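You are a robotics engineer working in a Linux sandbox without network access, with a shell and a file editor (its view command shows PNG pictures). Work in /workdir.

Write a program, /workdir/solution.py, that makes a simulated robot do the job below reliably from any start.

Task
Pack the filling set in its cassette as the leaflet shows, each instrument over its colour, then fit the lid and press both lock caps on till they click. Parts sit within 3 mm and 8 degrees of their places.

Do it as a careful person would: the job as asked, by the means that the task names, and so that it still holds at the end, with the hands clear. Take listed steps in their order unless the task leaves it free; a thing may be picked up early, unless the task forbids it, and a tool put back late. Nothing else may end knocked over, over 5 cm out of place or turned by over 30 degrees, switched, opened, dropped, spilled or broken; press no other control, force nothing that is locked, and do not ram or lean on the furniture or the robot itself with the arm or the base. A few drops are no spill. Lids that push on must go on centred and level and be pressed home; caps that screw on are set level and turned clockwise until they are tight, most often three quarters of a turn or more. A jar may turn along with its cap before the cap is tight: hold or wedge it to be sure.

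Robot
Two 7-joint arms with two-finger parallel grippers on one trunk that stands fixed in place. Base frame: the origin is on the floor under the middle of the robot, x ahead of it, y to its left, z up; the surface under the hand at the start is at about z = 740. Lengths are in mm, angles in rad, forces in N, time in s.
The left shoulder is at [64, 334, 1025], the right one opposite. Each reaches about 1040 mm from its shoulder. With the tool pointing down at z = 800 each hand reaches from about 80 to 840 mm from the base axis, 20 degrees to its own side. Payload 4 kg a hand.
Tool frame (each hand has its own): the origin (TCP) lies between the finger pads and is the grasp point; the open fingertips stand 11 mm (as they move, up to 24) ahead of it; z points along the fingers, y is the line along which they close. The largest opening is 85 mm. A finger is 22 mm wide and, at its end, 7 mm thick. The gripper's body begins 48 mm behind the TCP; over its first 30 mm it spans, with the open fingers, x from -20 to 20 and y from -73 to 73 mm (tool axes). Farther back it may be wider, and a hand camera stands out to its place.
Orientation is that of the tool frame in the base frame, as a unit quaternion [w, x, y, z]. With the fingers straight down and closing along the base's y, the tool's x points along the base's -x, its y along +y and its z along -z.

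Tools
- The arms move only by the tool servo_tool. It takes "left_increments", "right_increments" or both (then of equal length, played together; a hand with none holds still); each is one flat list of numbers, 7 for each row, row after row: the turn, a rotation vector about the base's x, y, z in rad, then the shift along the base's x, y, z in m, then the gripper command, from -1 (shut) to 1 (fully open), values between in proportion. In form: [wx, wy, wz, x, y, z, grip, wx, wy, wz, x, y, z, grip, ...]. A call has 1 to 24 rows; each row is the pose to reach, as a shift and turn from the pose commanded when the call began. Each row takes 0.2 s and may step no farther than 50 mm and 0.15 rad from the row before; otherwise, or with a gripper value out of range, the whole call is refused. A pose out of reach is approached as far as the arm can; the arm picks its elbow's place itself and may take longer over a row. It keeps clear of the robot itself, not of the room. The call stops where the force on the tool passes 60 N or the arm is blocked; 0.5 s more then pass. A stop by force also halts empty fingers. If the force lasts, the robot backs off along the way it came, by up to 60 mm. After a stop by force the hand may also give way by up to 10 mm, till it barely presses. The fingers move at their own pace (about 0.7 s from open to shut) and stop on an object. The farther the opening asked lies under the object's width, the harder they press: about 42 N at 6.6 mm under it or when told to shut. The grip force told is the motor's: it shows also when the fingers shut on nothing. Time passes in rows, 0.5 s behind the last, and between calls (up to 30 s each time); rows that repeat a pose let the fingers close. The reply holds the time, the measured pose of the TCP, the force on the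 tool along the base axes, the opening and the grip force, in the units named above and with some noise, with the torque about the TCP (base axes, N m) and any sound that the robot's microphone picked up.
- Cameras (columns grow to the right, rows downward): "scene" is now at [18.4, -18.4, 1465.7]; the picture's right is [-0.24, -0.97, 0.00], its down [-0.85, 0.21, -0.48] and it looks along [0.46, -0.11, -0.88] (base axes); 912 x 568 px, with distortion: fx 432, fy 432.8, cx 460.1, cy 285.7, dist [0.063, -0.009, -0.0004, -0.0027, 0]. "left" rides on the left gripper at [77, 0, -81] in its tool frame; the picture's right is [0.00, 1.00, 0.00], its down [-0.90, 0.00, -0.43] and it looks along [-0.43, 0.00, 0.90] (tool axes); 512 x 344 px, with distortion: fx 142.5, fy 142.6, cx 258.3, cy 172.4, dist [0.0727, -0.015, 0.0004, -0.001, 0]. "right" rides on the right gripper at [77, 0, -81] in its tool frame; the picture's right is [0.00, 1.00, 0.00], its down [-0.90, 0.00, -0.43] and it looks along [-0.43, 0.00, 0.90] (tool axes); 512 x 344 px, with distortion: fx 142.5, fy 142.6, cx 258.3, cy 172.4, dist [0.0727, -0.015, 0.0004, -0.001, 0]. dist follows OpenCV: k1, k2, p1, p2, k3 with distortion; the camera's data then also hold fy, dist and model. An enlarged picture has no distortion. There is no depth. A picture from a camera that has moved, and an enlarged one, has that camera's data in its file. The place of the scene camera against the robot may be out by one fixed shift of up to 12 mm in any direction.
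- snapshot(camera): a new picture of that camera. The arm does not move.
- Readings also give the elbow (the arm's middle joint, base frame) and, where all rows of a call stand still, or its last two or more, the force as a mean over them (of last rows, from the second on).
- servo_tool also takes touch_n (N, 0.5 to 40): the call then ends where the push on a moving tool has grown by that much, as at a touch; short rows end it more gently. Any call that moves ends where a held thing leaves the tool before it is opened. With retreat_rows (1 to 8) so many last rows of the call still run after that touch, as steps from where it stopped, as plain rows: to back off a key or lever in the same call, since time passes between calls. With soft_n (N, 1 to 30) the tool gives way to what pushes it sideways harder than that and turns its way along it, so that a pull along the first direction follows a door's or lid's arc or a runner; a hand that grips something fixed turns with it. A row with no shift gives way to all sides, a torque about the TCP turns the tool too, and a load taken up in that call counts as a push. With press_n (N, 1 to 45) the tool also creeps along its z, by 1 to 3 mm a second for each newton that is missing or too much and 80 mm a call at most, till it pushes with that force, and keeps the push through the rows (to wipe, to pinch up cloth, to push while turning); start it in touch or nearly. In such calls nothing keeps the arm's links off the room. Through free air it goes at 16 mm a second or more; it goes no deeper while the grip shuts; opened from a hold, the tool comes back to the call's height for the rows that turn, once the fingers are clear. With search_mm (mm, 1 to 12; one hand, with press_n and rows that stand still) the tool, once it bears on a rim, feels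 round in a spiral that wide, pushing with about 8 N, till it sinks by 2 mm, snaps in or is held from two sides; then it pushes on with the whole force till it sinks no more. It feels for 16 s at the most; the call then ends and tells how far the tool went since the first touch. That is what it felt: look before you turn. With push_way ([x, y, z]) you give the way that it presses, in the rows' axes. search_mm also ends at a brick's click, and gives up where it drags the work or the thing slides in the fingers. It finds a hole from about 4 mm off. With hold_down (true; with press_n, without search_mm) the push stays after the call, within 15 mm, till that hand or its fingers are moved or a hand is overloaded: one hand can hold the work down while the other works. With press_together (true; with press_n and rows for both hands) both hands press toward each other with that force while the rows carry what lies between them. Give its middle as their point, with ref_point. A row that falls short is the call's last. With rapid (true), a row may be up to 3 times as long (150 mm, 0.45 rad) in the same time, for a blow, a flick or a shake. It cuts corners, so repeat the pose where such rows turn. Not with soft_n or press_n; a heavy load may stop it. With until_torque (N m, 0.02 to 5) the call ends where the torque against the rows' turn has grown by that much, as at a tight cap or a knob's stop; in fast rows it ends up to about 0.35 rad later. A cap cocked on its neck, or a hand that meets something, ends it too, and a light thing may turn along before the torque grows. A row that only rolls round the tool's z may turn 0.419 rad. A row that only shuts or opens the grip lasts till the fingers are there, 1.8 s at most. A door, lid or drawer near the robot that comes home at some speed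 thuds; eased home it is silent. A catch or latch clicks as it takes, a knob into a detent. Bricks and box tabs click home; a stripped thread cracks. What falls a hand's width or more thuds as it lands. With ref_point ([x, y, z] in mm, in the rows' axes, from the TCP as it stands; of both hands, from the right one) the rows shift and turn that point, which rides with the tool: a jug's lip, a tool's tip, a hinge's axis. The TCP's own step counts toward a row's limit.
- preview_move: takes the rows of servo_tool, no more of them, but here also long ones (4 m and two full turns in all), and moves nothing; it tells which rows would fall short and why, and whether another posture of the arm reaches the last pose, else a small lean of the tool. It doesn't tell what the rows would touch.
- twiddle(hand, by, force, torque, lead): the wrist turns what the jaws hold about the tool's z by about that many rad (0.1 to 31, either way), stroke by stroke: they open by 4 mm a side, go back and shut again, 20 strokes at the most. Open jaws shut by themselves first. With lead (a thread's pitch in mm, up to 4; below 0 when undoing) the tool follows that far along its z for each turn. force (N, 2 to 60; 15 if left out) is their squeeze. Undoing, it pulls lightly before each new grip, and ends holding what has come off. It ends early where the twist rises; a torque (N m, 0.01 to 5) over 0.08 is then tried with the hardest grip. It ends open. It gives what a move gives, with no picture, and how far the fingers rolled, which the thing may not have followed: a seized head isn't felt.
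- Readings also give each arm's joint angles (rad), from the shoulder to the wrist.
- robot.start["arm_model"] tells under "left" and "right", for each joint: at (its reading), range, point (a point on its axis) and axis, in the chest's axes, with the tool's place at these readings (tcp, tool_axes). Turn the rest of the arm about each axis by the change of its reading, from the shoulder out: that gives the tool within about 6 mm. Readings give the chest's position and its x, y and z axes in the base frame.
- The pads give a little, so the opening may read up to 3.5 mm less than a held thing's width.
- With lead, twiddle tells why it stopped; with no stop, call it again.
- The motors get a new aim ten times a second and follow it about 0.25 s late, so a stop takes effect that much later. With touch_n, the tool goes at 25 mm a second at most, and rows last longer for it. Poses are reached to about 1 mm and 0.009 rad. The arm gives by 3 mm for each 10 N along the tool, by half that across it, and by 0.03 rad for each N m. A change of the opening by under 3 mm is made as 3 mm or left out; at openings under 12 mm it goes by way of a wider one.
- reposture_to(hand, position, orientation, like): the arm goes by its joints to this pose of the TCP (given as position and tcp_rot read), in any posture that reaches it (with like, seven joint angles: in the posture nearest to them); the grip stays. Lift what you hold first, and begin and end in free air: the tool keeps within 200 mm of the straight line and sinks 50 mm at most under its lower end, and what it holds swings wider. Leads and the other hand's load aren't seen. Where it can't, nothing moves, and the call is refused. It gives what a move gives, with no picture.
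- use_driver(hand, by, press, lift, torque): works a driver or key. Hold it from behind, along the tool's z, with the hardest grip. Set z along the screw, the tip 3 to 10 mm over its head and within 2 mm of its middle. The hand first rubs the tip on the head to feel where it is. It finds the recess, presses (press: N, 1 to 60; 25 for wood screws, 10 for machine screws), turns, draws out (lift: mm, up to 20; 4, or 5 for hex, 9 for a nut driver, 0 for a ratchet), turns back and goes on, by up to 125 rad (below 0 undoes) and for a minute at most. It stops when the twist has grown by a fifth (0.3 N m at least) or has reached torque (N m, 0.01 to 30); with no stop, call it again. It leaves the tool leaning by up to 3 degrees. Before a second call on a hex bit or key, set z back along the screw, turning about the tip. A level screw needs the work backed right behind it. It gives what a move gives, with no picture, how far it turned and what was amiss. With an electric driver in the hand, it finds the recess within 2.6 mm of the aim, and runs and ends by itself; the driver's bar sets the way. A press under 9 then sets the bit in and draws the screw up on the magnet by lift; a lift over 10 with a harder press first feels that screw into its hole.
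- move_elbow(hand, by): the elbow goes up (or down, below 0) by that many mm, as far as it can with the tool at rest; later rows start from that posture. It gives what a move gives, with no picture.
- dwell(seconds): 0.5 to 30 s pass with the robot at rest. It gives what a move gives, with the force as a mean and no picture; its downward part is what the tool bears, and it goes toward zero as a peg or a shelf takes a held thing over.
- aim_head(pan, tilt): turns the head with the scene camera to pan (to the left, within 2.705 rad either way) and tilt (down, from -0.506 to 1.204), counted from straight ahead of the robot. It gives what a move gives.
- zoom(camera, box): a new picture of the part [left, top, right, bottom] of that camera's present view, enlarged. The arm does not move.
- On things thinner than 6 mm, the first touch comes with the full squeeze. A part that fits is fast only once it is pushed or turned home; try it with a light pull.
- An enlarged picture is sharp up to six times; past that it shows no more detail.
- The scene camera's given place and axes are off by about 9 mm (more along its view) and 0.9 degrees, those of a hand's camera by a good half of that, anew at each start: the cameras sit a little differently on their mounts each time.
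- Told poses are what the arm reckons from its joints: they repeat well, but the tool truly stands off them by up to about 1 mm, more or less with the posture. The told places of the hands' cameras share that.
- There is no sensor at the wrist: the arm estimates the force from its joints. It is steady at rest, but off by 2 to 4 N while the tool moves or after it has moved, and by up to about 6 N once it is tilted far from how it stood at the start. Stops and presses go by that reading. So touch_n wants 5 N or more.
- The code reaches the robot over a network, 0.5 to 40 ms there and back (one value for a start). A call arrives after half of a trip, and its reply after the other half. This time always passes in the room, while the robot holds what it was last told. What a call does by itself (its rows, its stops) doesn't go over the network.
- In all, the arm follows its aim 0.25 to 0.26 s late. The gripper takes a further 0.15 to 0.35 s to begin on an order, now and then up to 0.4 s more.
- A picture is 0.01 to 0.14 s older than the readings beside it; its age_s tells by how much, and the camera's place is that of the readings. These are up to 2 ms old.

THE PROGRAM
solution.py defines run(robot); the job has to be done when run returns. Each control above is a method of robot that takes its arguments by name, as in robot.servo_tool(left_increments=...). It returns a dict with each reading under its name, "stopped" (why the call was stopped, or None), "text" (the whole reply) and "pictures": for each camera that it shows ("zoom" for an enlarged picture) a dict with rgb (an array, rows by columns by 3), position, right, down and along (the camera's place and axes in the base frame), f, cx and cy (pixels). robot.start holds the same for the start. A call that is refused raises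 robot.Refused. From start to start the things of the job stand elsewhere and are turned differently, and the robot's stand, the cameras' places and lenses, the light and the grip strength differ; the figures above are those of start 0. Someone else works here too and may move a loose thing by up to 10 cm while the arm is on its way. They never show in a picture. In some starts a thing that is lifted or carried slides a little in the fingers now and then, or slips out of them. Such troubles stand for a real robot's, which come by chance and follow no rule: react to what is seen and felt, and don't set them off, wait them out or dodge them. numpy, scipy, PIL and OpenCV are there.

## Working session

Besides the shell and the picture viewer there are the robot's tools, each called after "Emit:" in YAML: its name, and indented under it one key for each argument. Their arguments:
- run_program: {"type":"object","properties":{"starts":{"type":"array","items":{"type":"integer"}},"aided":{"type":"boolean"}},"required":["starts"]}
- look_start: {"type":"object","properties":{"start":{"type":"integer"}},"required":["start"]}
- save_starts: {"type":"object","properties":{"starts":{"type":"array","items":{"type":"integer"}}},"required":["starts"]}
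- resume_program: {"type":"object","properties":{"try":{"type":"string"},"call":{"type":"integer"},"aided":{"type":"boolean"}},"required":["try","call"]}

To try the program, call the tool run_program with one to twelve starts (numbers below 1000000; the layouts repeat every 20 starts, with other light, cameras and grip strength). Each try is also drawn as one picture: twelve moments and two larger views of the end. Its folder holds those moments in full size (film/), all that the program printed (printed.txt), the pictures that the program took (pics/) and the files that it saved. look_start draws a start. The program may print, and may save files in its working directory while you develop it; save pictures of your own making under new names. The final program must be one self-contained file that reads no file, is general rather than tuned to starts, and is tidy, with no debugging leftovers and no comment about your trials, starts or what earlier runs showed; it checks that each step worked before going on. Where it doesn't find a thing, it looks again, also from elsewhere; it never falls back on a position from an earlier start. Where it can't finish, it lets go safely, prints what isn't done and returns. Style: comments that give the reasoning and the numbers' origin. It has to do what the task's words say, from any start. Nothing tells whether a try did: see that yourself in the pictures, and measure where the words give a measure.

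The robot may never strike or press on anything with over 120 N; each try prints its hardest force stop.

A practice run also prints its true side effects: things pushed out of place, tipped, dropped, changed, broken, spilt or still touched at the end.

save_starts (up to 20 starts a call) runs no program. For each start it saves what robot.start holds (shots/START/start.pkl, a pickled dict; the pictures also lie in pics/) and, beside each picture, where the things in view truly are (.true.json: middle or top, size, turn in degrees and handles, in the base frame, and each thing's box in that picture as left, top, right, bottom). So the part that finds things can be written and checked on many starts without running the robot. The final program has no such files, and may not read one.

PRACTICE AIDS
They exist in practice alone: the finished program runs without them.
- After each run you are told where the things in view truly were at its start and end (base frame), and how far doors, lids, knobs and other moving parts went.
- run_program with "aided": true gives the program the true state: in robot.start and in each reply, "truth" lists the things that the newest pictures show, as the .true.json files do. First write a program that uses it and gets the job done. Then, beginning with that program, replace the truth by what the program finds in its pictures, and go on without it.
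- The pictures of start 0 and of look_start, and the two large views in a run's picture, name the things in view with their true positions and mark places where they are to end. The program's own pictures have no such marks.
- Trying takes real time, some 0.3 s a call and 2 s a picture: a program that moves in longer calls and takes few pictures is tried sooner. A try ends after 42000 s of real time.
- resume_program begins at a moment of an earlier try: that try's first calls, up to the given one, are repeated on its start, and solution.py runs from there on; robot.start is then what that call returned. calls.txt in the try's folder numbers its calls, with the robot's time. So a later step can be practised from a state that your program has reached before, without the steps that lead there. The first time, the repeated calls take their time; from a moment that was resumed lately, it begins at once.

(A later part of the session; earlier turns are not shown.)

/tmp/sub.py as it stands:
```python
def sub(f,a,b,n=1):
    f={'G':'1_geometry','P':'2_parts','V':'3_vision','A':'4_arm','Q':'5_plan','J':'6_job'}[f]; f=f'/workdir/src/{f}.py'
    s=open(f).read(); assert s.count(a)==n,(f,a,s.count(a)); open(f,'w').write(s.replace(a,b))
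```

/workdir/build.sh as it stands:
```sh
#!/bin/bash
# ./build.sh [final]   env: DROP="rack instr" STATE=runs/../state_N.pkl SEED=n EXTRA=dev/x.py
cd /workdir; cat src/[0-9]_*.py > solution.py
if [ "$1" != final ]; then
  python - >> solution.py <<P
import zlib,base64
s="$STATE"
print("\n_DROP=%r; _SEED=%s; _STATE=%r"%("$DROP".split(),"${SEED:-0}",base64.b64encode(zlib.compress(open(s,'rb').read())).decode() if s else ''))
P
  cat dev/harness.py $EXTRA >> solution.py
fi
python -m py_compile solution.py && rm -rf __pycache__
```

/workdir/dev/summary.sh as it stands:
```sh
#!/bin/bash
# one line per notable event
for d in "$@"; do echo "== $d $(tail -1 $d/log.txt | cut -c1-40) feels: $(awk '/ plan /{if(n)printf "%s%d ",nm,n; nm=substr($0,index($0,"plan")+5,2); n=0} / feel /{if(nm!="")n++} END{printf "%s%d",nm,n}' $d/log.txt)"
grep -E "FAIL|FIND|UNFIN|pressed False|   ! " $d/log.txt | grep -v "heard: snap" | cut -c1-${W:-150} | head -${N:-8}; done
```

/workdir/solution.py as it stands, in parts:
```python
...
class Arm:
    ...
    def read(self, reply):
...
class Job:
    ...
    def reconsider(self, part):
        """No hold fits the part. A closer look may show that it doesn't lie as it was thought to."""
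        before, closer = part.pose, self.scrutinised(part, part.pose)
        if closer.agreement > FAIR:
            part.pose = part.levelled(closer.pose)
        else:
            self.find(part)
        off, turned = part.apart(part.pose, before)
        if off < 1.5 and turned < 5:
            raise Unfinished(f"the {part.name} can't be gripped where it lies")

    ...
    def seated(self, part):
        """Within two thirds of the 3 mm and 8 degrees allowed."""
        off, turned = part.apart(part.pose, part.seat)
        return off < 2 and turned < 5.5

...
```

Emit:
run_program:
  starts: [237,258,259,260,261,262,263,264,265,266]

```text
start 237: the program ran to its end; ended at 952 s after 717 calls; force stops 0; side effects: none; picture: runs/053_start237/film.png
truly, at the start (base frame, mm): small bur holder middle [444.0, -139.0, 762.0], turned 11.0 degrees; small steel pot middle [325.0, 10.0, 751.0], turned 87.0 degrees; indicator card middle [391.0, -100.0, 762.0], turned -90.0 degrees; notched rack middle [438.0, 20.0, 759.0], turned 0.0 degrees; notched rack middle [388.0, 20.0, 759.0], turned 0.0 degrees; red handled mirror middle [461.0, -291.0, 763.0], turned -90.0 degrees; orange handled probe middle [551.0, -290.0, 763.0], turned -90.0 degrees; yellow handled probe middle [640.0, -289.0, 763.0], turned -90.0 degrees; green handled excavator middle [416.0, -277.0, 763.0], turned -90.0 degrees; blue handled plugger middle [596.0, -277.0, 763.0], turned -90.0 degrees; purple handled burnisher middle [506.0, -277.0, 763.0], turned -90.0 degrees; slotted steel lid middle [549.0, 203.0, 760.0], turned 0.0 degrees; lock cap middle [401.0, 248.0, 757.0], turned -26.0 degrees; lock cap middle [402.0, 149.0, 757.0], turned 36.0 degrees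; work board middle [516.0, -35.0, 751.0], turned -90.0 degrees; filling set cassette middle [574.0, -35.0, 771.0], turned -90.0 degrees
truly, at the end (base frame, mm): small bur holder middle [652.0, 22.0, 765.0], turned 90.0 degrees; small steel pot middle [652.0, -98.0, 765.0], turned 105.0 degrees; indicator card middle [651.0, -41.0, 765.0], turned -90.0 degrees; notched rack middle [560.0, 8.0, 762.0], turned 90.0 degrees; notched rack middle [560.0, -76.0, 762.0], turned 90.0 degrees; red handled mirror middle [500.0, -49.0, 766.0], turned -90.0 degrees; orange handled probe middle [524.0, -48.0, 766.0], turned -90.0 degrees; yellow handled probe middle [547.0, -47.0, 766.0], turned -90.0 degrees; green handled excavator middle [571.0, -35.0, 766.0], turned -90.0 degrees; blue handled plugger middle [596.0, -34.0, 766.0], turned -90.0 degrees; purple handled burnisher middle [619.0, -34.0, 766.0], turned -90.0 degrees; slotted steel lid middle [575.0, -35.0, 790.0], turned -90.0 degrees; lock cap middle [574.0, 76.0, 791.0], turned -59.0 degrees; lock cap middle [575.0, -146.0, 791.0], turned 39.0 degrees; linen tub middle [816.0, 360.0, 782.0], turned -90.0 degrees; orange t-shirt middle [825.0, 370.0, 779.0], its own corners (two of the hem, then the upper outer ends) [[744.0, 375.0, 746.0], [820.0, 393.0, 745.0], [841.0, 272.0, 745.0], [764.0, 443.0, 747.0]], the middle of its top edge [917.0, 318.0, 746.0], 17% lying open
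The set is packed and locked.

start 258: the program ran to its end; ended at 865 s after 751 calls; force stops 0; side effects: none; picture: runs/053_start258/film.png
truly, at the start (base frame, mm): small bur holder middle [341.0, -100.0, 762.0], turned -90.0 degrees; small steel pot middle [278.0, -185.0, 762.0], turned -110.0 degrees; indicator card middle [291.0, -100.0, 762.0], turned -90.0 degrees; notched rack middle [338.0, 20.0, 759.0], turned 0.0 degrees; notched rack middle [288.0, 20.0, 759.0], turned 0.0 degrees; red handled mirror middle [361.0, -291.0, 763.0], turned -90.0 degrees; orange handled probe middle [451.0, -290.0, 763.0], turned -90.0 degrees; yellow handled probe middle [540.0, -289.0, 763.0], turned -90.0 degrees; green handled excavator middle [316.0, -277.0, 763.0], turned -90.0 degrees; blue handled plugger middle [496.0, -277.0, 763.0], turned -90.0 degrees; purple handled burnisher middle [406.0, -277.0, 763.0], turned -90.0 degrees; slotted steel lid middle [449.0, 203.0, 760.0], turned 0.0 degrees; lock cap middle [288.0, 235.0, 757.0], turned -90.0 degrees; lock cap middle [293.0, 118.0, 757.0], turned -75.0 degrees; filling set cassette middle [474.0, -35.0, 771.0], turned -90.0 degrees; work board middle [416.0, -35.0, 751.0], turned -90.0 degrees
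truly, at the end (base frame, mm): small bur holder middle [551.0, 21.0, 765.0], turned -90.0 degrees; small steel pot middle [550.0, -99.0, 765.0], turned 9.0 degrees; indicator card middle [551.0, -40.0, 765.0], turned -90.0 degrees; notched rack middle [458.0, 8.0, 762.0], turned -90.0 degrees; notched rack middle [458.0, -77.0, 762.0], turned -90.0 degrees; red handled mirror middle [399.0, -50.0, 766.0], turned -90.0 degrees; orange handled probe middle [422.0, -48.0, 766.0], turned -90.0 degrees; yellow handled probe middle [445.0, -47.0, 766.0], turned -90.0 degrees; green handled excavator middle [470.0, -34.0, 766.0], turned -90.0 degrees; blue handled plugger middle [494.0, -35.0, 766.0], turned -90.0 degrees; purple handled burnisher middle [518.0, -35.0, 766.0], turned -90.0 degrees; slotted steel lid middle [474.0, -34.0, 790.0], turned -90.0 degrees; lock cap middle [474.0, -146.0, 791.0], turned -29.0 degrees; lock cap middle [474.0, 76.0, 791.0], turned -125.0 degrees; orange t-shirt middle [725.0, 370.0, 779.0], its own corners (two of the hem, then the upper outer ends) [[644.0, 375.0, 746.0], [720.0, 393.0, 745.0], [741.0, 272.0, 745.0], [664.0, 443.0, 747.0]], the middle of its top edge [817.0, 318.0, 746.0], 17% lying open; linen tub middle [716.0, 360.0, 782.0], turned -90.0 degrees
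The set is packed and locked.

start 259: the program ran to its end; ended at 672 s after 562 calls; force stops 0; side effects: none; picture: runs/053_start259/film.png
truly, at the start (base frame, mm): small bur holder middle [541.0, -100.0, 762.0], turned -90.0 degrees; small steel pot middle [653.0, -189.0, 762.0], turned 66.0 degrees; indicator card middle [491.0, -100.0, 762.0], turned -90.0 degrees; notched rack middle [538.0, 20.0, 759.0], turned 0.0 degrees; notched rack middle [488.0, 20.0, 759.0], turned 0.0 degrees; red handled mirror middle [561.0, -291.0, 763.0], turned -90.0 degrees; orange handled probe middle [651.0, -290.0, 763.0], turned -90.0 degrees; yellow handled probe middle [740.0, -289.0, 763.0], turned -90.0 degrees; green handled excavator middle [516.0, -277.0, 763.0], turned -90.0 degrees; blue handled plugger middle [696.0, -277.0, 763.0], turned -90.0 degrees; purple handled burnisher middle [606.0, -277.0, 763.0], turned -90.0 degrees; slotted steel lid middle [646.0, 226.0, 760.0], turned 179.0 degrees; lock cap middle [490.0, 257.0, 757.0], turned -130.0 degrees; lock cap middle [479.0, 184.0, 757.0], turned -136.0 degrees; work board middle [616.0, -35.0, 751.0], turned -90.0 degrees; filling set cassette middle [674.0, -35.0, 771.0], turned -90.0 degrees
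truly, at the end (base frame, mm): small bur holder middle [752.0, 22.0, 765.0], turned -90.0 degrees; small steel pot middle [752.0, -98.0, 765.0], turned 4.0 degrees; indicator card middle [752.0, -41.0, 765.0], turned -90.0 degrees; notched rack middle [659.0, 8.0, 762.0], turned -90.0 degrees; notched rack middle [659.0, -77.0, 762.0], turned -90.0 degrees; red handled mirror middle [599.0, -48.0, 766.0], turned -90.0 degrees; orange handled probe middle [624.0, -47.0, 766.0], turned -90.0 degrees; yellow handled probe middle [646.0, -46.0, 766.0], turned -90.0 degrees; green handled excavator middle [671.0, -34.0, 766.0], turned -90.0 degrees; blue handled plugger middle [696.0, -35.0, 766.0], turned -90.0 degrees; purple handled burnisher middle [720.0, -34.0, 766.0], turned -90.0 degrees; slotted steel lid middle [674.0, -35.0, 790.0], turned 90.0 degrees; lock cap middle [675.0, 77.0, 791.0], turned -158.0 degrees; lock cap middle [675.0, -145.0, 791.0], turned 134.0 degrees; work board middle [616.0, -35.0, 751.0], turned -90.0 degrees
The set is packed and locked.

start 260: the program ran to its end; ended at 914 s after 810 calls; force stops 0; side effects: none; picture: runs/053_start260/film.png
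truly, at the start (base frame, mm): small bur holder middle [341.0, -150.0, 762.0], turned -90.0 degrees; small steel pot middle [257.0, -253.0, 762.0], turned -164.0 degrees; indicator card middle [291.0, -150.0, 762.0], turned -90.0 degrees; notched rack middle [338.0, -30.0, 759.0], turned 0.0 degrees; notched rack middle [288.0, -30.0, 759.0], turned 0.0 degrees; red handled mirror middle [361.0, -341.0, 763.0], turned -90.0 degrees; orange handled probe middle [451.0, -340.0, 763.0], turned -90.0 degrees; yellow handled probe middle [540.0, -340.0, 763.0], turned -90.0 degrees; green handled excavator middle [316.0, -327.0, 763.0], turned -90.0 degrees; blue handled plugger middle [496.0, -327.0, 763.0], turned -90.0 degrees; purple handled burnisher middle [406.0, -327.0, 763.0], turned -90.0 degrees; slotted steel lid middle [449.0, 153.0, 760.0], turned 0.0 degrees; lock cap middle [288.0, 185.0, 757.0], turned -90.0 degrees; lock cap middle [289.0, 149.0, 757.0], turned 113.0 degrees; work board middle [416.0, -85.0, 751.0], turned -90.0 degrees; filling set cassette middle [474.0, -85.0, 771.0], turned -90.0 degrees
truly, at the end (base frame, mm): small bur holder middle [551.0, -29.0, 765.0], turned -90.0 degrees; small steel pot middle [551.0, -150.0, 765.0], turned -44.0 degrees; indicator card middle [551.0, -92.0, 765.0], turned -90.0 degrees; notched rack middle [459.0, -128.0, 762.0], turned -90.0 degrees; notched rack middle [459.0, -43.0, 762.0], turned -90.0 degrees; red handled mirror middle [399.0, -100.0, 766.0], turned -89.0 degrees; orange handled probe middle [423.0, -99.0, 766.0], turned -90.0 degrees; yellow handled probe middle [446.0, -98.0, 766.0], turned -90.0 degrees; green handled excavator middle [471.0, -86.0, 766.0], turned -90.0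 degrees; blue handled plugger middle [495.0, -86.0, 766.0], turned -90.0 degrees; purple handled burnisher middle [519.0, -85.0, 766.0], turned -90.0 degrees; slotted steel lid middle [475.0, -85.0, 790.0], turned -90.0 degrees; lock cap middle [474.0, 26.0, 791.0], turned -24.0 degrees; lock cap middle [474.0, -196.0, 791.0], turned 179.0 degrees; orange t-shirt middle [725.0, 320.0, 779.0], its own corners (two of the hem, then the upper outer ends) [[644.0, 325.0, 746.0], [720.0, 343.0, 745.0], [741.0, 222.0, 745.0], [664.0, 393.0, 747.0]], the middle of its top edge [817.0, 267.0, 746.0], 17% lying open; linen tub middle [716.0, 310.0, 782.0], turned -90.0 degrees
The set is packed and locked.

start 261: the program ran to its end; ended at 718 s after 621 calls; force stops 0; side effects: none; picture: runs/053_start261/film.png
truly, at the start (base frame, mm): small bur holder middle [320.0, 125.0, 762.0], turned 171.0 degrees; small steel pot middle [243.0, 4.0, 756.0], turned 150.0 degrees; indicator card middle [291.0, -100.0, 762.0], turned -90.0 degrees; notched rack middle [338.0, 20.0, 759.0], turned 0.0 degrees; notched rack middle [288.0, 20.0, 759.0], turned 0.0 degrees; red handled mirror middle [361.0, -291.0, 763.0], turned -90.0 degrees; orange handled probe middle [451.0, -290.0, 763.0], turned -90.0 degrees; yellow handled probe middle [540.0, -289.0, 763.0], turned -90.0 degrees; green handled excavator middle [316.0, -277.0, 763.0], turned -90.0 degrees; blue handled plugger middle [496.0, -277.0, 763.0], turned -90.0 degrees; purple handled burnisher middle [406.0, -277.0, 763.0], turned -90.0 degrees; slotted steel lid middle [470.0, 264.0, 760.0], turned -92.0 degrees; lock cap middle [287.0, 264.0, 757.0], turned -105.0 degrees; lock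 cap middle [281.0, 174.0, 757.0], turned 37.0 degrees; filling set cassette middle [474.0, -35.0, 771.0], turned -90.0 degrees; leaflet middle [702.0, -39.0, 873.0], turned -91.0 degrees
truly, at the end (base frame, mm): small bur holder middle [551.0, 21.0, 765.0], turned -90.0 degrees; small steel pot middle [551.0, -99.0, 765.0], turned -30.0 degrees; indicator card middle [552.0, -41.0, 765.0], turned -90.0 degrees; notched rack middle [460.0, 7.0, 762.0], turned -90.0 degrees; notched rack middle [460.0, -76.0, 762.0], turned -90.0 degrees; red handled mirror middle [400.0, -49.0, 766.0], turned -90.0 degrees; orange handled probe middle [424.0, -48.0, 766.0], turned -90.0 degrees; yellow handled probe middle [447.0, -47.0, 766.0], turned -90.0 degrees; green handled excavator middle [472.0, -34.0, 766.0], turned -90.0 degrees; blue handled plugger middle [496.0, -34.0, 766.0], turned -90.0 degrees; purple handled burnisher middle [520.0, -35.0, 766.0], turned -90.0 degrees; slotted steel lid middle [475.0, -35.0, 790.0], turned -90.0 degrees; lock cap middle [475.0, 76.0, 791.0], turned -74.0 degrees; lock cap middle [475.0, -146.0, 791.0], turned 88.0 degrees; orange t-shirt middle [725.0, 370.0, 779.0], its own corners (two of the hem, then the upper outer ends) [[644.0, 375.0, 746.0], [720.0, 393.0, 745.0], [741.0, 272.0, 745.0], [664.0, 443.0, 747.0]], the middle of its top edge [817.0, 318.0, 746.0], 17% lying open; linen tub middle [716.0, 360.0, 782.0], turned -90.0 degrees
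The set is packed and locked.

start 262: the program ran to its end; ended at 724 s after 644 calls; force stops 0; side effects: none; picture: runs/053_start262/film.png
truly, at the start (base frame, mm): small bur holder middle [341.0, -50.0, 762.0], turned -90.0 degrees; small steel pot middle [277.0, -137.0, 762.0], turned -27.0 degrees; indicator card middle [291.0, -50.0, 762.0], turned -90.0 degrees; notched rack middle [338.0, 70.0, 759.0], turned 0.0 degrees; notched rack middle [288.0, 70.0, 759.0], turned 0.0 degrees; red handled mirror middle [361.0, -241.0, 763.0], turned -90.0 degrees; orange handled probe middle [451.0, -240.0, 763.0], turned -90.0 degrees; yellow handled probe middle [540.0, -240.0, 763.0], turned -90.0 degrees; green handled excavator middle [316.0, -227.0, 763.0], turned -90.0 degrees; blue handled plugger middle [496.0, -227.0, 763.0], turned -90.0 degrees; purple handled burnisher middle [406.0, -227.0, 763.0], turned -90.0 degrees; slotted steel lid middle [449.0, 253.0, 760.0], turned 0.0 degrees; lock cap middle [288.0, 285.0, 757.0], turned -90.0 degrees; lock cap middle [288.0, 215.0, 757.0], turned -90.0 degrees; filling set cassette middle [474.0, 15.0, 771.0], turned -90.0 degrees; leaflet middle [695.0, -9.0, 873.0], turned -90.0 degrees
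truly, at the end (base frame, mm): small bur holder middle [550.0, 70.0, 765.0], turned -90.0 degrees; small steel pot middle [550.0, -49.0, 765.0], turned 34.0 degrees; indicator card middle [551.0, 9.0, 765.0], turned -90.0 degrees; notched rack middle [459.0, 57.0, 762.0], turned -90.0 degrees; notched rack middle [459.0, -27.0, 762.0], turned -90.0 degrees; red handled mirror middle [399.0, 0.0, 766.0], turned -90.0 degrees; orange handled probe middle [423.0, 2.0, 766.0], turned -90.0 degrees; yellow handled probe middle [445.0, 2.0, 766.0], turned -90.0 degrees; green handled excavator middle [471.0, 14.0, 766.0], turned -90.0 degrees; blue handled plugger middle [495.0, 15.0, 766.0], turned -90.0 degrees; purple handled burnisher middle [519.0, 14.0, 766.0], turned -90.0 degrees; slotted steel lid middle [473.0, 14.0, 790.0], turned -90.0 degrees; lock cap middle [473.0, -96.0, 791.0], turned -44.0 degrees; lock cap middle [474.0, 126.0, 791.0], turned -30.0 degrees; orange t-shirt middle [725.0, 420.0, 779.0], its own corners (two of the hem, then the upper outer ends) [[644.0, 425.0, 746.0], [720.0, 443.0, 745.0], [741.0, 322.0, 745.0], [664.0, 493.0, 747.0]], the middle of its top edge [817.0, 367.0, 746.0], 17% lying open; linen tub middle [716.0, 410.0, 782.0], turned -90.0 degrees
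The set is packed and locked.

start 263: the program ran to its end; ended at 639 s after 558 calls; force stops 0; side effects: none; picture: runs/053_start263/film.png
truly, at the start (base frame, mm): small bur holder middle [402.0, -169.0, 762.0], turned 95.0 degrees; small steel pot middle [308.0, -272.0, 762.0], turned 30.0 degrees; indicator card middle [341.0, -150.0, 762.0], turned -90.0 degrees; notched rack middle [388.0, -30.0, 759.0], turned 0.0 degrees; notched rack middle [348.0, 11.0, 759.0], turned -8.0 degrees; red handled mirror middle [411.0, -341.0, 763.0], turned -90.0 degrees; orange handled probe middle [501.0, -340.0, 763.0], turned -90.0 degrees; yellow handled probe middle [590.0, -339.0, 763.0], turned -90.0 degrees; green handled excavator middle [366.0, -327.0, 763.0], turned -90.0 degrees; blue handled plugger middle [546.0, -327.0, 763.0], turned -90.0 degrees; purple handled burnisher middle [456.0, -327.0, 763.0], turned -90.0 degrees; slotted steel lid middle [499.0, 153.0, 760.0], turned 0.0 degrees; lock cap middle [338.0, 185.0, 757.0], turned -90.0 degrees; lock cap middle [340.0, 144.0, 757.0], turned 26.0 degrees; filling set cassette middle [524.0, -85.0, 771.0], turned -90.0 degrees; work board middle [466.0, -85.0, 751.0], turned -90.0 degrees
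truly, at the end (base frame, mm): small bur holder middle [600.0, -29.0, 765.0], turned 90.0 degrees; small steel pot middle [600.0, -148.0, 765.0], turned 150.0 degrees; indicator card middle [600.0, -91.0, 765.0], turned -90.0 degrees; notched rack middle [509.0, -126.0, 762.0], turned -90.0 degrees; notched rack middle [509.0, -42.0, 762.0], turned -90.0 degrees; red handled mirror middle [449.0, -99.0, 766.0], turned -90.0 degrees; orange handled probe middle [473.0, -98.0, 766.0], turned -90.0 degrees; yellow handled probe middle [495.0, -97.0, 766.0], turned -90.0 degrees; green handled excavator middle [521.0, -84.0, 766.0], turned -90.0 degrees; blue handled plugger middle [545.0, -84.0, 766.0], turned -90.0 degrees; purple handled burnisher middle [569.0, -84.0, 766.0], turned -90.0 degrees; slotted steel lid middle [524.0, -84.0, 790.0], turned -90.0 degrees; lock cap middle [524.0, -195.0, 791.0], turned -115.0 degrees; lock cap middle [524.0, 27.0, 791.0], turned 27.0 degrees; orange t-shirt middle [775.0, 320.0, 779.0], its own corners (two of the hem, then the upper outer ends) [[694.0, 325.0, 746.0], [770.0, 343.0, 745.0], [791.0, 222.0, 745.0], [714.0, 393.0, 747.0]], the middle of its top edge [867.0, 268.0, 746.0], 17% lying open; linen tub middle [766.0, 310.0, 782.0], turned -90.0 degrees
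The set is packed and locked.

start 264: the program ran to its end; ended at 648 s after 546 calls; force stops 0; side effects: none; picture: runs/053_start264/film.png
truly, at the start (base frame, mm): small bur holder middle [441.0, -150.0, 762.0], turned -90.0 degrees; small steel pot middle [371.0, -273.0, 762.0], turned 43.0 degrees; indicator card middle [391.0, -150.0, 762.0], turned -90.0 degrees; notched rack middle [438.0, -30.0, 759.0], turned 0.0 degrees; notched rack middle [388.0, -30.0, 759.0], turned 0.0 degrees; red handled mirror middle [461.0, -341.0, 763.0], turned -90.0 degrees; orange handled probe middle [551.0, -340.0, 763.0], turned -90.0 degrees; yellow handled probe middle [640.0, -339.0, 763.0], turned -90.0 degrees; green handled excavator middle [416.0, -327.0, 763.0], turned -90.0 degrees; blue handled plugger middle [596.0, -327.0, 763.0], turned -90.0 degrees; purple handled burnisher middle [506.0, -327.0, 763.0], turned -90.0 degrees; slotted steel lid middle [549.0, 153.0, 760.0], turned 0.0 degrees; lock cap middle [390.0, 150.0, 757.0], turned -42.0 degrees; lock cap middle [385.0, 75.0, 757.0], turned -170.0 degrees; filling set cassette middle [574.0, -85.0, 771.0], turned -90.0 degrees; work board middle [516.0, -85.0, 751.0], turned -90.0 degrees
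truly, at the end (base frame, mm): small bur holder middle [652.0, -29.0, 765.0], turned -90.0 degrees; small steel pot middle [652.0, -148.0, 765.0], turned 40.0 degrees; indicator card middle [652.0, -91.0, 765.0], turned -90.0 degrees; notched rack middle [560.0, -42.0, 762.0], turned -90.0 degrees; notched rack middle [560.0, -127.0, 762.0], turned -90.0 degrees; red handled mirror middle [500.0, -99.0, 766.0], turned -90.0 degrees; orange handled probe middle [524.0, -99.0, 766.0], turned -90.0 degrees; yellow handled probe middle [547.0, -97.0, 766.0], turned -90.0 degrees; green handled excavator middle [572.0, -85.0, 766.0], turned -90.0 degrees; blue handled plugger middle [596.0, -85.0, 766.0], turned -90.0 degrees; purple handled burnisher middle [620.0, -85.0, 766.0], turned -90.0 degrees; slotted steel lid middle [575.0, -85.0, 790.0], turned -90.0 degrees; lock cap middle [575.0, -196.0, 791.0], turned 17.0 degrees; lock cap middle [574.0, 26.0, 791.0], turned 157.0 degrees; linen tub middle [816.0, 310.0, 782.0], turned -90.0 degrees; orange t-shirt middle [825.0, 320.0, 779.0], its own corners (two of the hem, then the upper outer ends) [[744.0, 325.0, 746.0], [820.0, 343.0, 745.0], [841.0, 222.0, 745.0], [764.0, 393.0, 747.0]], the middle of its top edge [917.0, 268.0, 746.0], 17% lying open
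The set is packed and locked.

start 265: the program ran to its end; ended at 742 s after 643 calls; force stops 0; side effects: none; picture: runs/053_start265/film.png
truly, at the start (base frame, mm): small bur holder middle [391.0, -50.0, 762.0], turned -90.0 degrees; small steel pot middle [510.0, -137.0, 762.0], turned -26.0 degrees; indicator card middle [341.0, -50.0, 762.0], turned -90.0 degrees; notched rack middle [388.0, 70.0, 759.0], turned 0.0 degrees; notched rack middle [329.0, 59.0, 759.0], turned 10.0 degrees; red handled mirror middle [411.0, -241.0, 763.0], turned -90.0 degrees; orange handled probe middle [501.0, -240.0, 763.0], turned -90.0 degrees; yellow handled probe middle [590.0, -239.0, 763.0], turned -90.0 degrees; green handled excavator middle [366.0, -227.0, 763.0], turned -90.0 degrees; blue handled plugger middle [546.0, -227.0, 763.0], turned -90.0 degrees; purple handled burnisher middle [456.0, -227.0, 763.0], turned -90.0 degrees; slotted steel lid middle [499.0, 253.0, 760.0], turned 0.0 degrees; lock cap middle [327.0, 255.0, 757.0], turned -105.0 degrees; lock cap middle [338.0, 215.0, 757.0], turned -90.0 degrees; filling set cassette middle [524.0, 15.0, 771.0], turned -90.0 degrees; work board middle [466.0, 15.0, 751.0], turned -90.0 degrees
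truly, at the end (base frame, mm): small bur holder middle [600.0, 72.0, 765.0], turned -90.0 degrees; small steel pot middle [601.0, -48.0, 765.0], turned -56.0 degrees; indicator card middle [601.0, 9.0, 765.0], turned -90.0 degrees; notched rack middle [509.0, -26.0, 762.0], turned -90.0 degrees; notched rack middle [509.0, 57.0, 762.0], turned -90.0 degrees; red handled mirror middle [449.0, 1.0, 766.0], turned -90.0 degrees; orange handled probe middle [473.0, 1.0, 766.0], turned -90.0 degrees; yellow handled probe middle [495.0, 3.0, 766.0], turned -90.0 degrees; green handled excavator middle [521.0, 15.0, 766.0], turned -90.0 degrees; blue handled plugger middle [545.0, 16.0, 766.0], turned -90.0 degrees; purple handled burnisher middle [569.0, 16.0, 766.0], turned -90.0 degrees; slotted steel lid middle [524.0, 15.0, 790.0], turned -90.0 degrees; lock cap middle [523.0, 127.0, 791.0], turned -73.0 degrees; lock cap middle [524.0, -95.0, 791.0], turned -30.0 degrees; orange t-shirt middle [775.0, 420.0, 779.0], its own corners (two of the hem, then the upper outer ends) [[694.0, 425.0, 746.0], [770.0, 443.0, 745.0], [791.0, 322.0, 745.0], [714.0, 493.0, 747.0]], the middle of its top edge [867.0, 368.0, 746.0], 17% lying open; linen tub middle [766.0, 410.0, 782.0], turned -90.0 degrees
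The set is packed and locked.

start 266: the program ran to its end; ended at 627 s after 531 calls; force stops 0; side effects: none; picture: runs/053_start266/film.png
truly, at the start (base frame, mm): small bur holder middle [391.0, -50.0, 762.0], turned -90.0 degrees; small steel pot middle [318.0, -170.0, 762.0], turned 2.0 degrees; indicator card middle [341.0, -50.0, 762.0], turned -90.0 degrees; notched rack middle [388.0, 70.0, 759.0], turned 0.0 degrees; notched rack middle [338.0, 70.0, 759.0], turned 0.0 degrees; red handled mirror middle [411.0, -241.0, 763.0], turned -90.0 degrees; orange handled probe middle [501.0, -240.0, 763.0], turned -90.0 degrees; yellow handled probe middle [590.0, -239.0, 763.0], turned -90.0 degrees; green handled excavator middle [366.0, -227.0, 763.0], turned -90.0 degrees; blue handled plugger middle [546.0, -227.0, 763.0], turned -90.0 degrees; purple handled burnisher middle [456.0, -227.0, 763.0], turned -90.0 degrees; slotted steel lid middle [499.0, 253.0, 760.0], turned 0.0 degrees; lock cap middle [353.0, 223.0, 757.0], turned 4.0 degrees; lock cap middle [340.0, 172.0, 757.0], turned -148.0 degrees; filling set cassette middle [524.0, 15.0, 771.0], turned -90.0 degrees; work board middle [466.0, 15.0, 751.0], turned -90.0 degrees
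truly, at the end (base frame, mm): small bur holder middle [601.0, 71.0, 765.0], turned -90.0 degrees; small steel pot middle [601.0, -48.0, 765.0], turned -29.0 degrees; indicator card middle [601.0, 9.0, 765.0], turned -90.0 degrees; notched rack middle [510.0, -26.0, 762.0], turned -90.0 degrees; notched rack middle [509.0, 58.0, 762.0], turned -90.0 degrees; red handled mirror middle [450.0, 2.0, 766.0], turned -90.0 degrees; orange handled probe middle [474.0, 3.0, 766.0], turned -90.0 degrees; yellow handled probe middle [496.0, 3.0, 766.0], turned -90.0 degrees; green handled excavator middle [522.0, 16.0, 766.0], turned -90.0 degrees; blue handled plugger middle [545.0, 16.0, 766.0], turned -90.0 degrees; purple handled burnisher middle [570.0, 16.0, 766.0], turned -90.0 degrees; slotted steel lid middle [524.0, 16.0, 790.0], turned -90.0 degrees; lock cap middle [524.0, -95.0, 791.0], turned 2.0 degrees; lock cap middle [524.0, 127.0, 791.0], turned 178.0 degrees; orange t-shirt middle [775.0, 420.0, 779.0], its own corners (two of the hem, then the upper outer ends) [[694.0, 425.0, 746.0], [770.0, 443.0, 745.0], [791.0, 322.0, 745.0], [714.0, 493.0, 747.0]], the middle of its top edge [867.0, 368.0, 746.0], 17% lying open; linen tub middle [766.0, 410.0, 782.0], turned -90.0 degrees
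The set is packed and locked.
```

```bash
cd /workdir && N=9 W=90 dev/summary.sh runs/053_start2* 2>&1 | grep -E "^==|FAILED [a-z]" | cut -c1-135; for d in runs/053_start2*; do awk '/plan card/{p=1} /plan pot/{p=0} p' $d/log.txt | grep -E "grip 5.3|packed card" | awk '{printf "%s ", $0}' | sed 's/\[[^]]*\]//g' | tr -s ' '; echo; done
```

```text
== runs/053_start237 [ 717  951.6] end 2349s feels: no5 no1 re1 or1 ye1 gr1 bl1 pu1 ca2 po1 po1 po1 bu1 bu1 li1 lo2 lo2
== runs/053_start258 [ 751  865.2] end 2306s feels: no1 no2 re1 or1 ye1 gr1 bl1 pu1 ca2 po1 bu22 bu1 li1 lo2 lo2
[ 334  417.5] TAKE FAILED card
[ 553  634.5] LOWER FAILED bur holder 40.0
[ 622  722.5] LOWER FAILED lid 0.0
== runs/053_start259 [ 562  671.6] end 1962s feels: no1 no1 re1 or1 ye1 gr1 bl1 pu1 ca4 po1 bu1 li1 lo2 lo2
== runs/053_start260 [ 810  914.2] end 2310s feels: no9 no1 re1 or1 ye1 gr1 bl1 pu1 ca3 po1 bu22 bu1 li1 lo3 lo2
[ 598  667.2] LOWER FAILED bur holder 40.0
[ 668  759.0] LOWER FAILED lid 0.0
== runs/053_start261 [ 621  717.9] end 2050s feels: no1 no1 re1 or1 ye1 gr1 bl1 pu1 ca9 po1 bu3 li1 lo2 lo2
== runs/053_start262 [ 644  724.5] end 2101s feels: no1 no1 re1 or1 ye1 gr1 bl1 pu1 ca16 ca2 po1 bu3 li3 lo2 lo2
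[ 390  453.7] LOWER FAILED card 1.6
== runs/053_start263 [ 558  638.9] end 1853s feels: no1 no5 re1 or1 ye1 gr1 bl1 pu1 ca2 po1 bu3 li1 lo2 lo2
== runs/053_start264 [ 546  648.3] end 1946s feels: no3 no1 re1 or1 ye1 gr1 bl1 pu1 ca2 po1 bu1 li1 lo2 lo2
[ 356  437.7] NO PLAN FAILED card
== runs/053_start265 [ 643  741.9] end 2065s feels: no1 no10 re1 or1 ye1 gr1 bl1 pu1 ca9 po1 bu2 li1 lo2 lo2
[ 144  210.2] TAKE FAILED notched rack
== runs/053_start266 [ 531  627.3] end 1836s feels: no1 no1 re1 or1 ye1 gr1 bl1 pu1 ca4 po1 bu1 li1 lo2 lo2
 grip 5.3 4.8 0.1 packed card (77.3,-6.4,2.5|-90.2 t0) 
 grip 5.3 4.8 0.1 packed card (77.8,-4.6,2.5|-90.5 t0) 
 grip 5.3 5.0 0.1 packed card (77.5,-5.5,2.5|-89.8 t0) 
 grip 5.3 4.3 0.1 packed card (78.0,-5.4,2.5|-89.9 t0) 
 grip 5.3 4.8 0.1 packed card (77.7,-6.5,2.5|-90.2 t0) 
 grip 5.3 4.8 0.0 grip 5.3 4.8 0.1 packed card (77.4,-4.5,2.5|-90.2 t0) 
 grip 5.3 4.9 0.0 packed card (77.6,-6.1,2.5|-90.3 t0) 
 grip 5.3 4.8 0.1 packed card (77.9,-5.5,2.5|-90.0 t0) 
 grip 5.3 4.9 0.0 packed card (77.1,-5.7,2.5|-90.3 t0) 
 grip 5.3 4.9 0.1 packed card (77.2,-6.0,2.5|-90.3 t0) 
```

```bash
cd /workdir && grep -v " spot " runs/053_start264/log.txt | grep -B1 -A5 "NO PLAN" | cut -c1-140; grep "survey" runs/053_start264/log.txt | grep -o "('card'[^)]*)"; grep -v " spot " runs/053_start258/log.txt | grep -B3 -A6 "TAKE FAILED card" | cut -c1-140; for s in 258 260; do grep -v " spot " runs/053_start$s/log.txt | awk '/plan bur/{p=1} /checked/{p=0} p' | grep -E "plan|inhand|held|FIND" | cut -c1-150;  awk '/plan bur/{p=1} /checked/{p=0} p' runs/053_start$s/log.txt | grep "    feel" | awk '{printf "%s ", $5}'; echo; done
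```

```text
[ 356  437.7]    follow #53 0.79 (77.0,-6.0,2.5|-90.0 t0) -> (78.1,-8.7,2.5|-90.3 t0)
[ 356  437.7] NO PLAN FAILED card
[ 360  440.8] inspect [78.07 -8.71 14.5 ] (np.float64(46.65202069091936),) right
[ 360  440.8] packed card (77.9,-5.5,2.5|-90.0 t0)
[ 361  440.8] plan pot right (-202.7,-188.0,0.0|-0.0 t0) (77.0,-64.0,2.5|-0.0 t0) w 22 lean 0 0
[ 364  447.7]    follow #56 0.78 (-202.7,-188.0,0.0|-0.0 t0) -> (-201.4,-188.6,0.0|27.2 t0)
[ 366  449.7]    follow #57 0.80 (-201.4,-188.6,0.0|0.0 t0) -> (-201.7,-188.7,0.0|12.2 t0)
('card', '(-183.1,-64.8,0.0|-90.0 t0)
[ 328  409.8] plan card right (-183.7,-64.8,0.0|-90.0 t0) (77.0,-6.0,2.5|-90.0 t0) w 1.8 lean 0 0
[ 331  414.5]    follow #50 0.76 (-183.7,-64.8,0.0|-90.0 t0) -> (-181.9,-62.1,0.0|-90.0 t0)
[ 333  416.2]    follow #51 0.86 (-181.9,-62.1,0.0|-90.0 t0) -> (-181.9,-65.9,0.0|-90.0 t0)
[ 334  417.5] TAKE FAILED card
[ 338  420.4] inspect [-183.65  -64.81    0.  ] () right
[ 338  420.4] FIND card (-184.5,-64.7,1.1|-90.2 t4) []
[ 343  429.0] plan card left (-184.5,-64.7,1.1|-90.2 t4) (77.0,-6.0,2.5|-90.0 t0) w 1.8 lean 4 0
[ 348  435.5]    follow #54 0.74 (-184.5,-64.7,1.1|-90.2 t4) -> (-184.3,-65.6,1.1|-90.0 t4)
[ 350  437.3]    follow #55 0.78 (-184.3,-65.6,1.1|-90.0 t4) -> (-184.5,-65.4,1.1|-90.0 t4)
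[ 352  440.7]    grip 0 1.6 33.0
[ 399  494.4] plan bur holder left (-133.7,-65.0,0.0|-90.0 t0) (77.0,56.0,2.5|-90.0 t0) w 40 lean 0 0
[ 408  508.0]      inhand 0.71 [-0.2, -0.8, -0.2, 0.2, 0.1, -0.1] slid 0.70 [0.3, -1.0, -0.8, 1.0, 1.0, 0.4]
[ 409  509.5]      held (77.2,55.2,59.8|-90.1 t0) [77.2 55.2 66.8] 40.0 []
[ 576  662.0] FIND bur holder (-133.7,-65.2,0.0|-90.7 t0) []
[ 577  662.0] plan bur holder right (-133.7,-65.2,0.0|89.3 t0) (77.0,56.0,2.5|90.0 t0) w 40 lean 0 0
[ 589  685.9]      inhand 0.66 [-0.0, -0.7, -0.1, 0.1, 0.1, -0.0] slid 0.67 [0.8, -0.9, -1.1, 1.0, 1.3, 0.3]
[ 590  687.5]      held (77.6,55.9,59.9|90.0 t0) [77.6 55.9 66.9] 40.0 []
3.35 8.35 3.45 7.15 3.25 8.15 3.15 7.25 6.25 8.05 3.25 8.05 7.15 8.05 6.25 8.05 3.15 8.05 7.95 8.15 8.15 2.56 0.84 
[ 448  527.4] plan bur holder left (-133.6,-65.3,0.0|-90.0 t0) (77.0,56.0,2.5|-90.0 t0) w 40 lean 0 0
[ 457  541.9]      inhand 0.61 [1.4, 0.0, 1.1, 0.2, -0.2, -0.0] slid 0.70 [0.3, 0.0, 3.3, -0.2, 0.3, -0.1]
[ 458  543.3]      held (76.1,56.6,61.4|-90.2 t0) [76.1 56.5 68.4] 40.0 []
[ 622  696.0] FIND bur holder (-133.1,-65.0,0.0|-90.0 t0) []
[ 623  696.0] plan bur holder right (-133.1,-65.0,0.0|90.0 t0) (77.0,56.0,2.5|90.0 t0) w 40 lean 0 0
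[ 634  721.5]      inhand 0.73 [0.0, 0.1, 0.0, 0.2, -0.0, -0.0] slid 0.72 [-0.1, 0.1, 0.1, 0.1, -0.3, -0.3]
[ 635  723.0]      held (77.1,56.1,60.0|89.8 t1) [77.1 56.2 67. ] 40.0 []
3.36 3.66 3.56 3.36 8.36 3.26 3.36 8.06 8.06 7.96 8.26 3.16 8.26 7.96 8.26 7.96 7.96 6.66 7.86 9.46 9.46 5.16 0.84 
```

```bash
cd /workdir && python - <<'E'
exec(open('/tmp/sub.py').read())
sub('J','        if off < 1.5 and turned < 5:\n','        if off < 1.5 and turned < 5 and not self.seated(part):\n')
E
diff -r /tmp/src_053 src; ./build.sh final && cp -r src /tmp/src_054 && cp solution.py /tmp/final_054.py && wc -l solution.py && awk 'length>120' solution.py | wc -l && python - <<'E'
import ast,collections
src=open('/workdir/solution.py').read(); t=ast.parse(src)
used=collections.Counter(n.id if isinstance(n,ast.Name) else n.attr for n in ast.walk(t) if isinstance(n,(ast.Name,ast.Attribute)) and isinstance(n.ctx,ast.Load))
names=[n.name for n in ast.walk(t) if isinstance(n,(ast.FunctionDef,ast.ClassDef))]+[n.id for n in ast.walk(t) if isinstance(n,ast.Name) and isinstance(n.ctx,ast.Store)]+[a.asname or a.name for n in ast.walk(t) if isinstance(n,(ast.Import,ast.ImportFrom)) for a in n.names]
print('unused:',sorted({n for n in names if not used[n]}))
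E
grep -n -i -E "open\(|pickle|truth|debug|trial[^\b]*run|start [0-9]|earlier run" solution.py
```

```text
diff -r /tmp/src_053/6_job.py src/6_job.py
166c166
<         if off < 1.5 and turned < 5:
---
>         if off < 1.5 and turned < 5 and not self.seated(part):
1545 solution.py
0
unused: ['_', '__init__']
```

```bash
cd /workdir && cmp solution.py /tmp/final_054.py && wc -l solution.py && python3 -c "import ast;ast.parse(open('solution.py').read());print('ok')" && sed -n 1,80p solution.py
```

```text
1545 solution.py
ok
"""Pack the filling set in its cassette, fit the lid and press on both lock caps.

Every part has a small model made of convex solids. The hand cameras find a part by the edges of its
model, and the same solids tell the planner where the fingers have room.

Lengths are in mm and angles in degrees. Poses are 4 x 4 matrices in the cassette's frame: its origin is
on the board under the cassette's middle, x points away from the robot and z up. Each arm keeps its own
measure of that frame, so that the errors of its joints cancel between what it sees and what it does.
"""
import itertools
from collections import namedtuple
from dataclasses import dataclass, replace
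from functools import cached_property, lru_cache

import cv2
import numpy as np
from scipy.spatial import ConvexHull, KDTree
from scipy.spatial.transform import Rotation

X, Y, Z = np.eye(3)
SAME = np.eye(4)


# ---------------------------------------------------------------- poses

def shift(*offset):
    pose = np.eye(4)
    pose[:3, 3] = np.ravel(offset)
    return pose


def turn(axis, degrees):
    pose = np.eye(4)
    pose[:3, :3] = cv2.Rodrigues(np.radians(degrees) * np.asarray(axis, float))[0]
    return pose


def inverse(pose):
    return np.linalg.inv(pose)


def apply(pose, points):
    return np.asarray(points, float) @ pose[:3, :3].T + pose[:3, 3]


def nudged(pose, change):
    """The pose after a shift (first three numbers) and a turn about its origin (last three)."""
    moved = turn(change[3:], 1) @ pose
    moved[:3, 3] = pose[:3, 3] + change[:3]
    return moved


def rotation_between(first, second):
    """The rotation vector, in degrees, that takes the first pose's axes to the second's."""
    return Rotation.from_matrix(second[:3, :3] @ first[:3, :3].T).as_rotvec(degrees=True)


def distance(first, second):
    return np.linalg.norm(first[:3, 3] - second[:3, 3])


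def angle(first, second):
    """The angle between two directions."""
    return np.degrees(np.arctan2(np.linalg.norm(np.cross(first, second)), np.dot(first, second)))


def wrapped(degrees):
    return (degrees + 180) % 360 - 180


def yaw(pose):
    """The turn about the vertical of a pose whose y axis is about level."""
    return np.degrees(np.arctan2(-pose[0, 1], pose[1, 1]))


DOWN = turn(Y, 180)  # the tool pointing down, its camera on the robot's side


def heading(tool):
    """How far the tool is turned about the vertical from DOWN, whatever its lean."""
```

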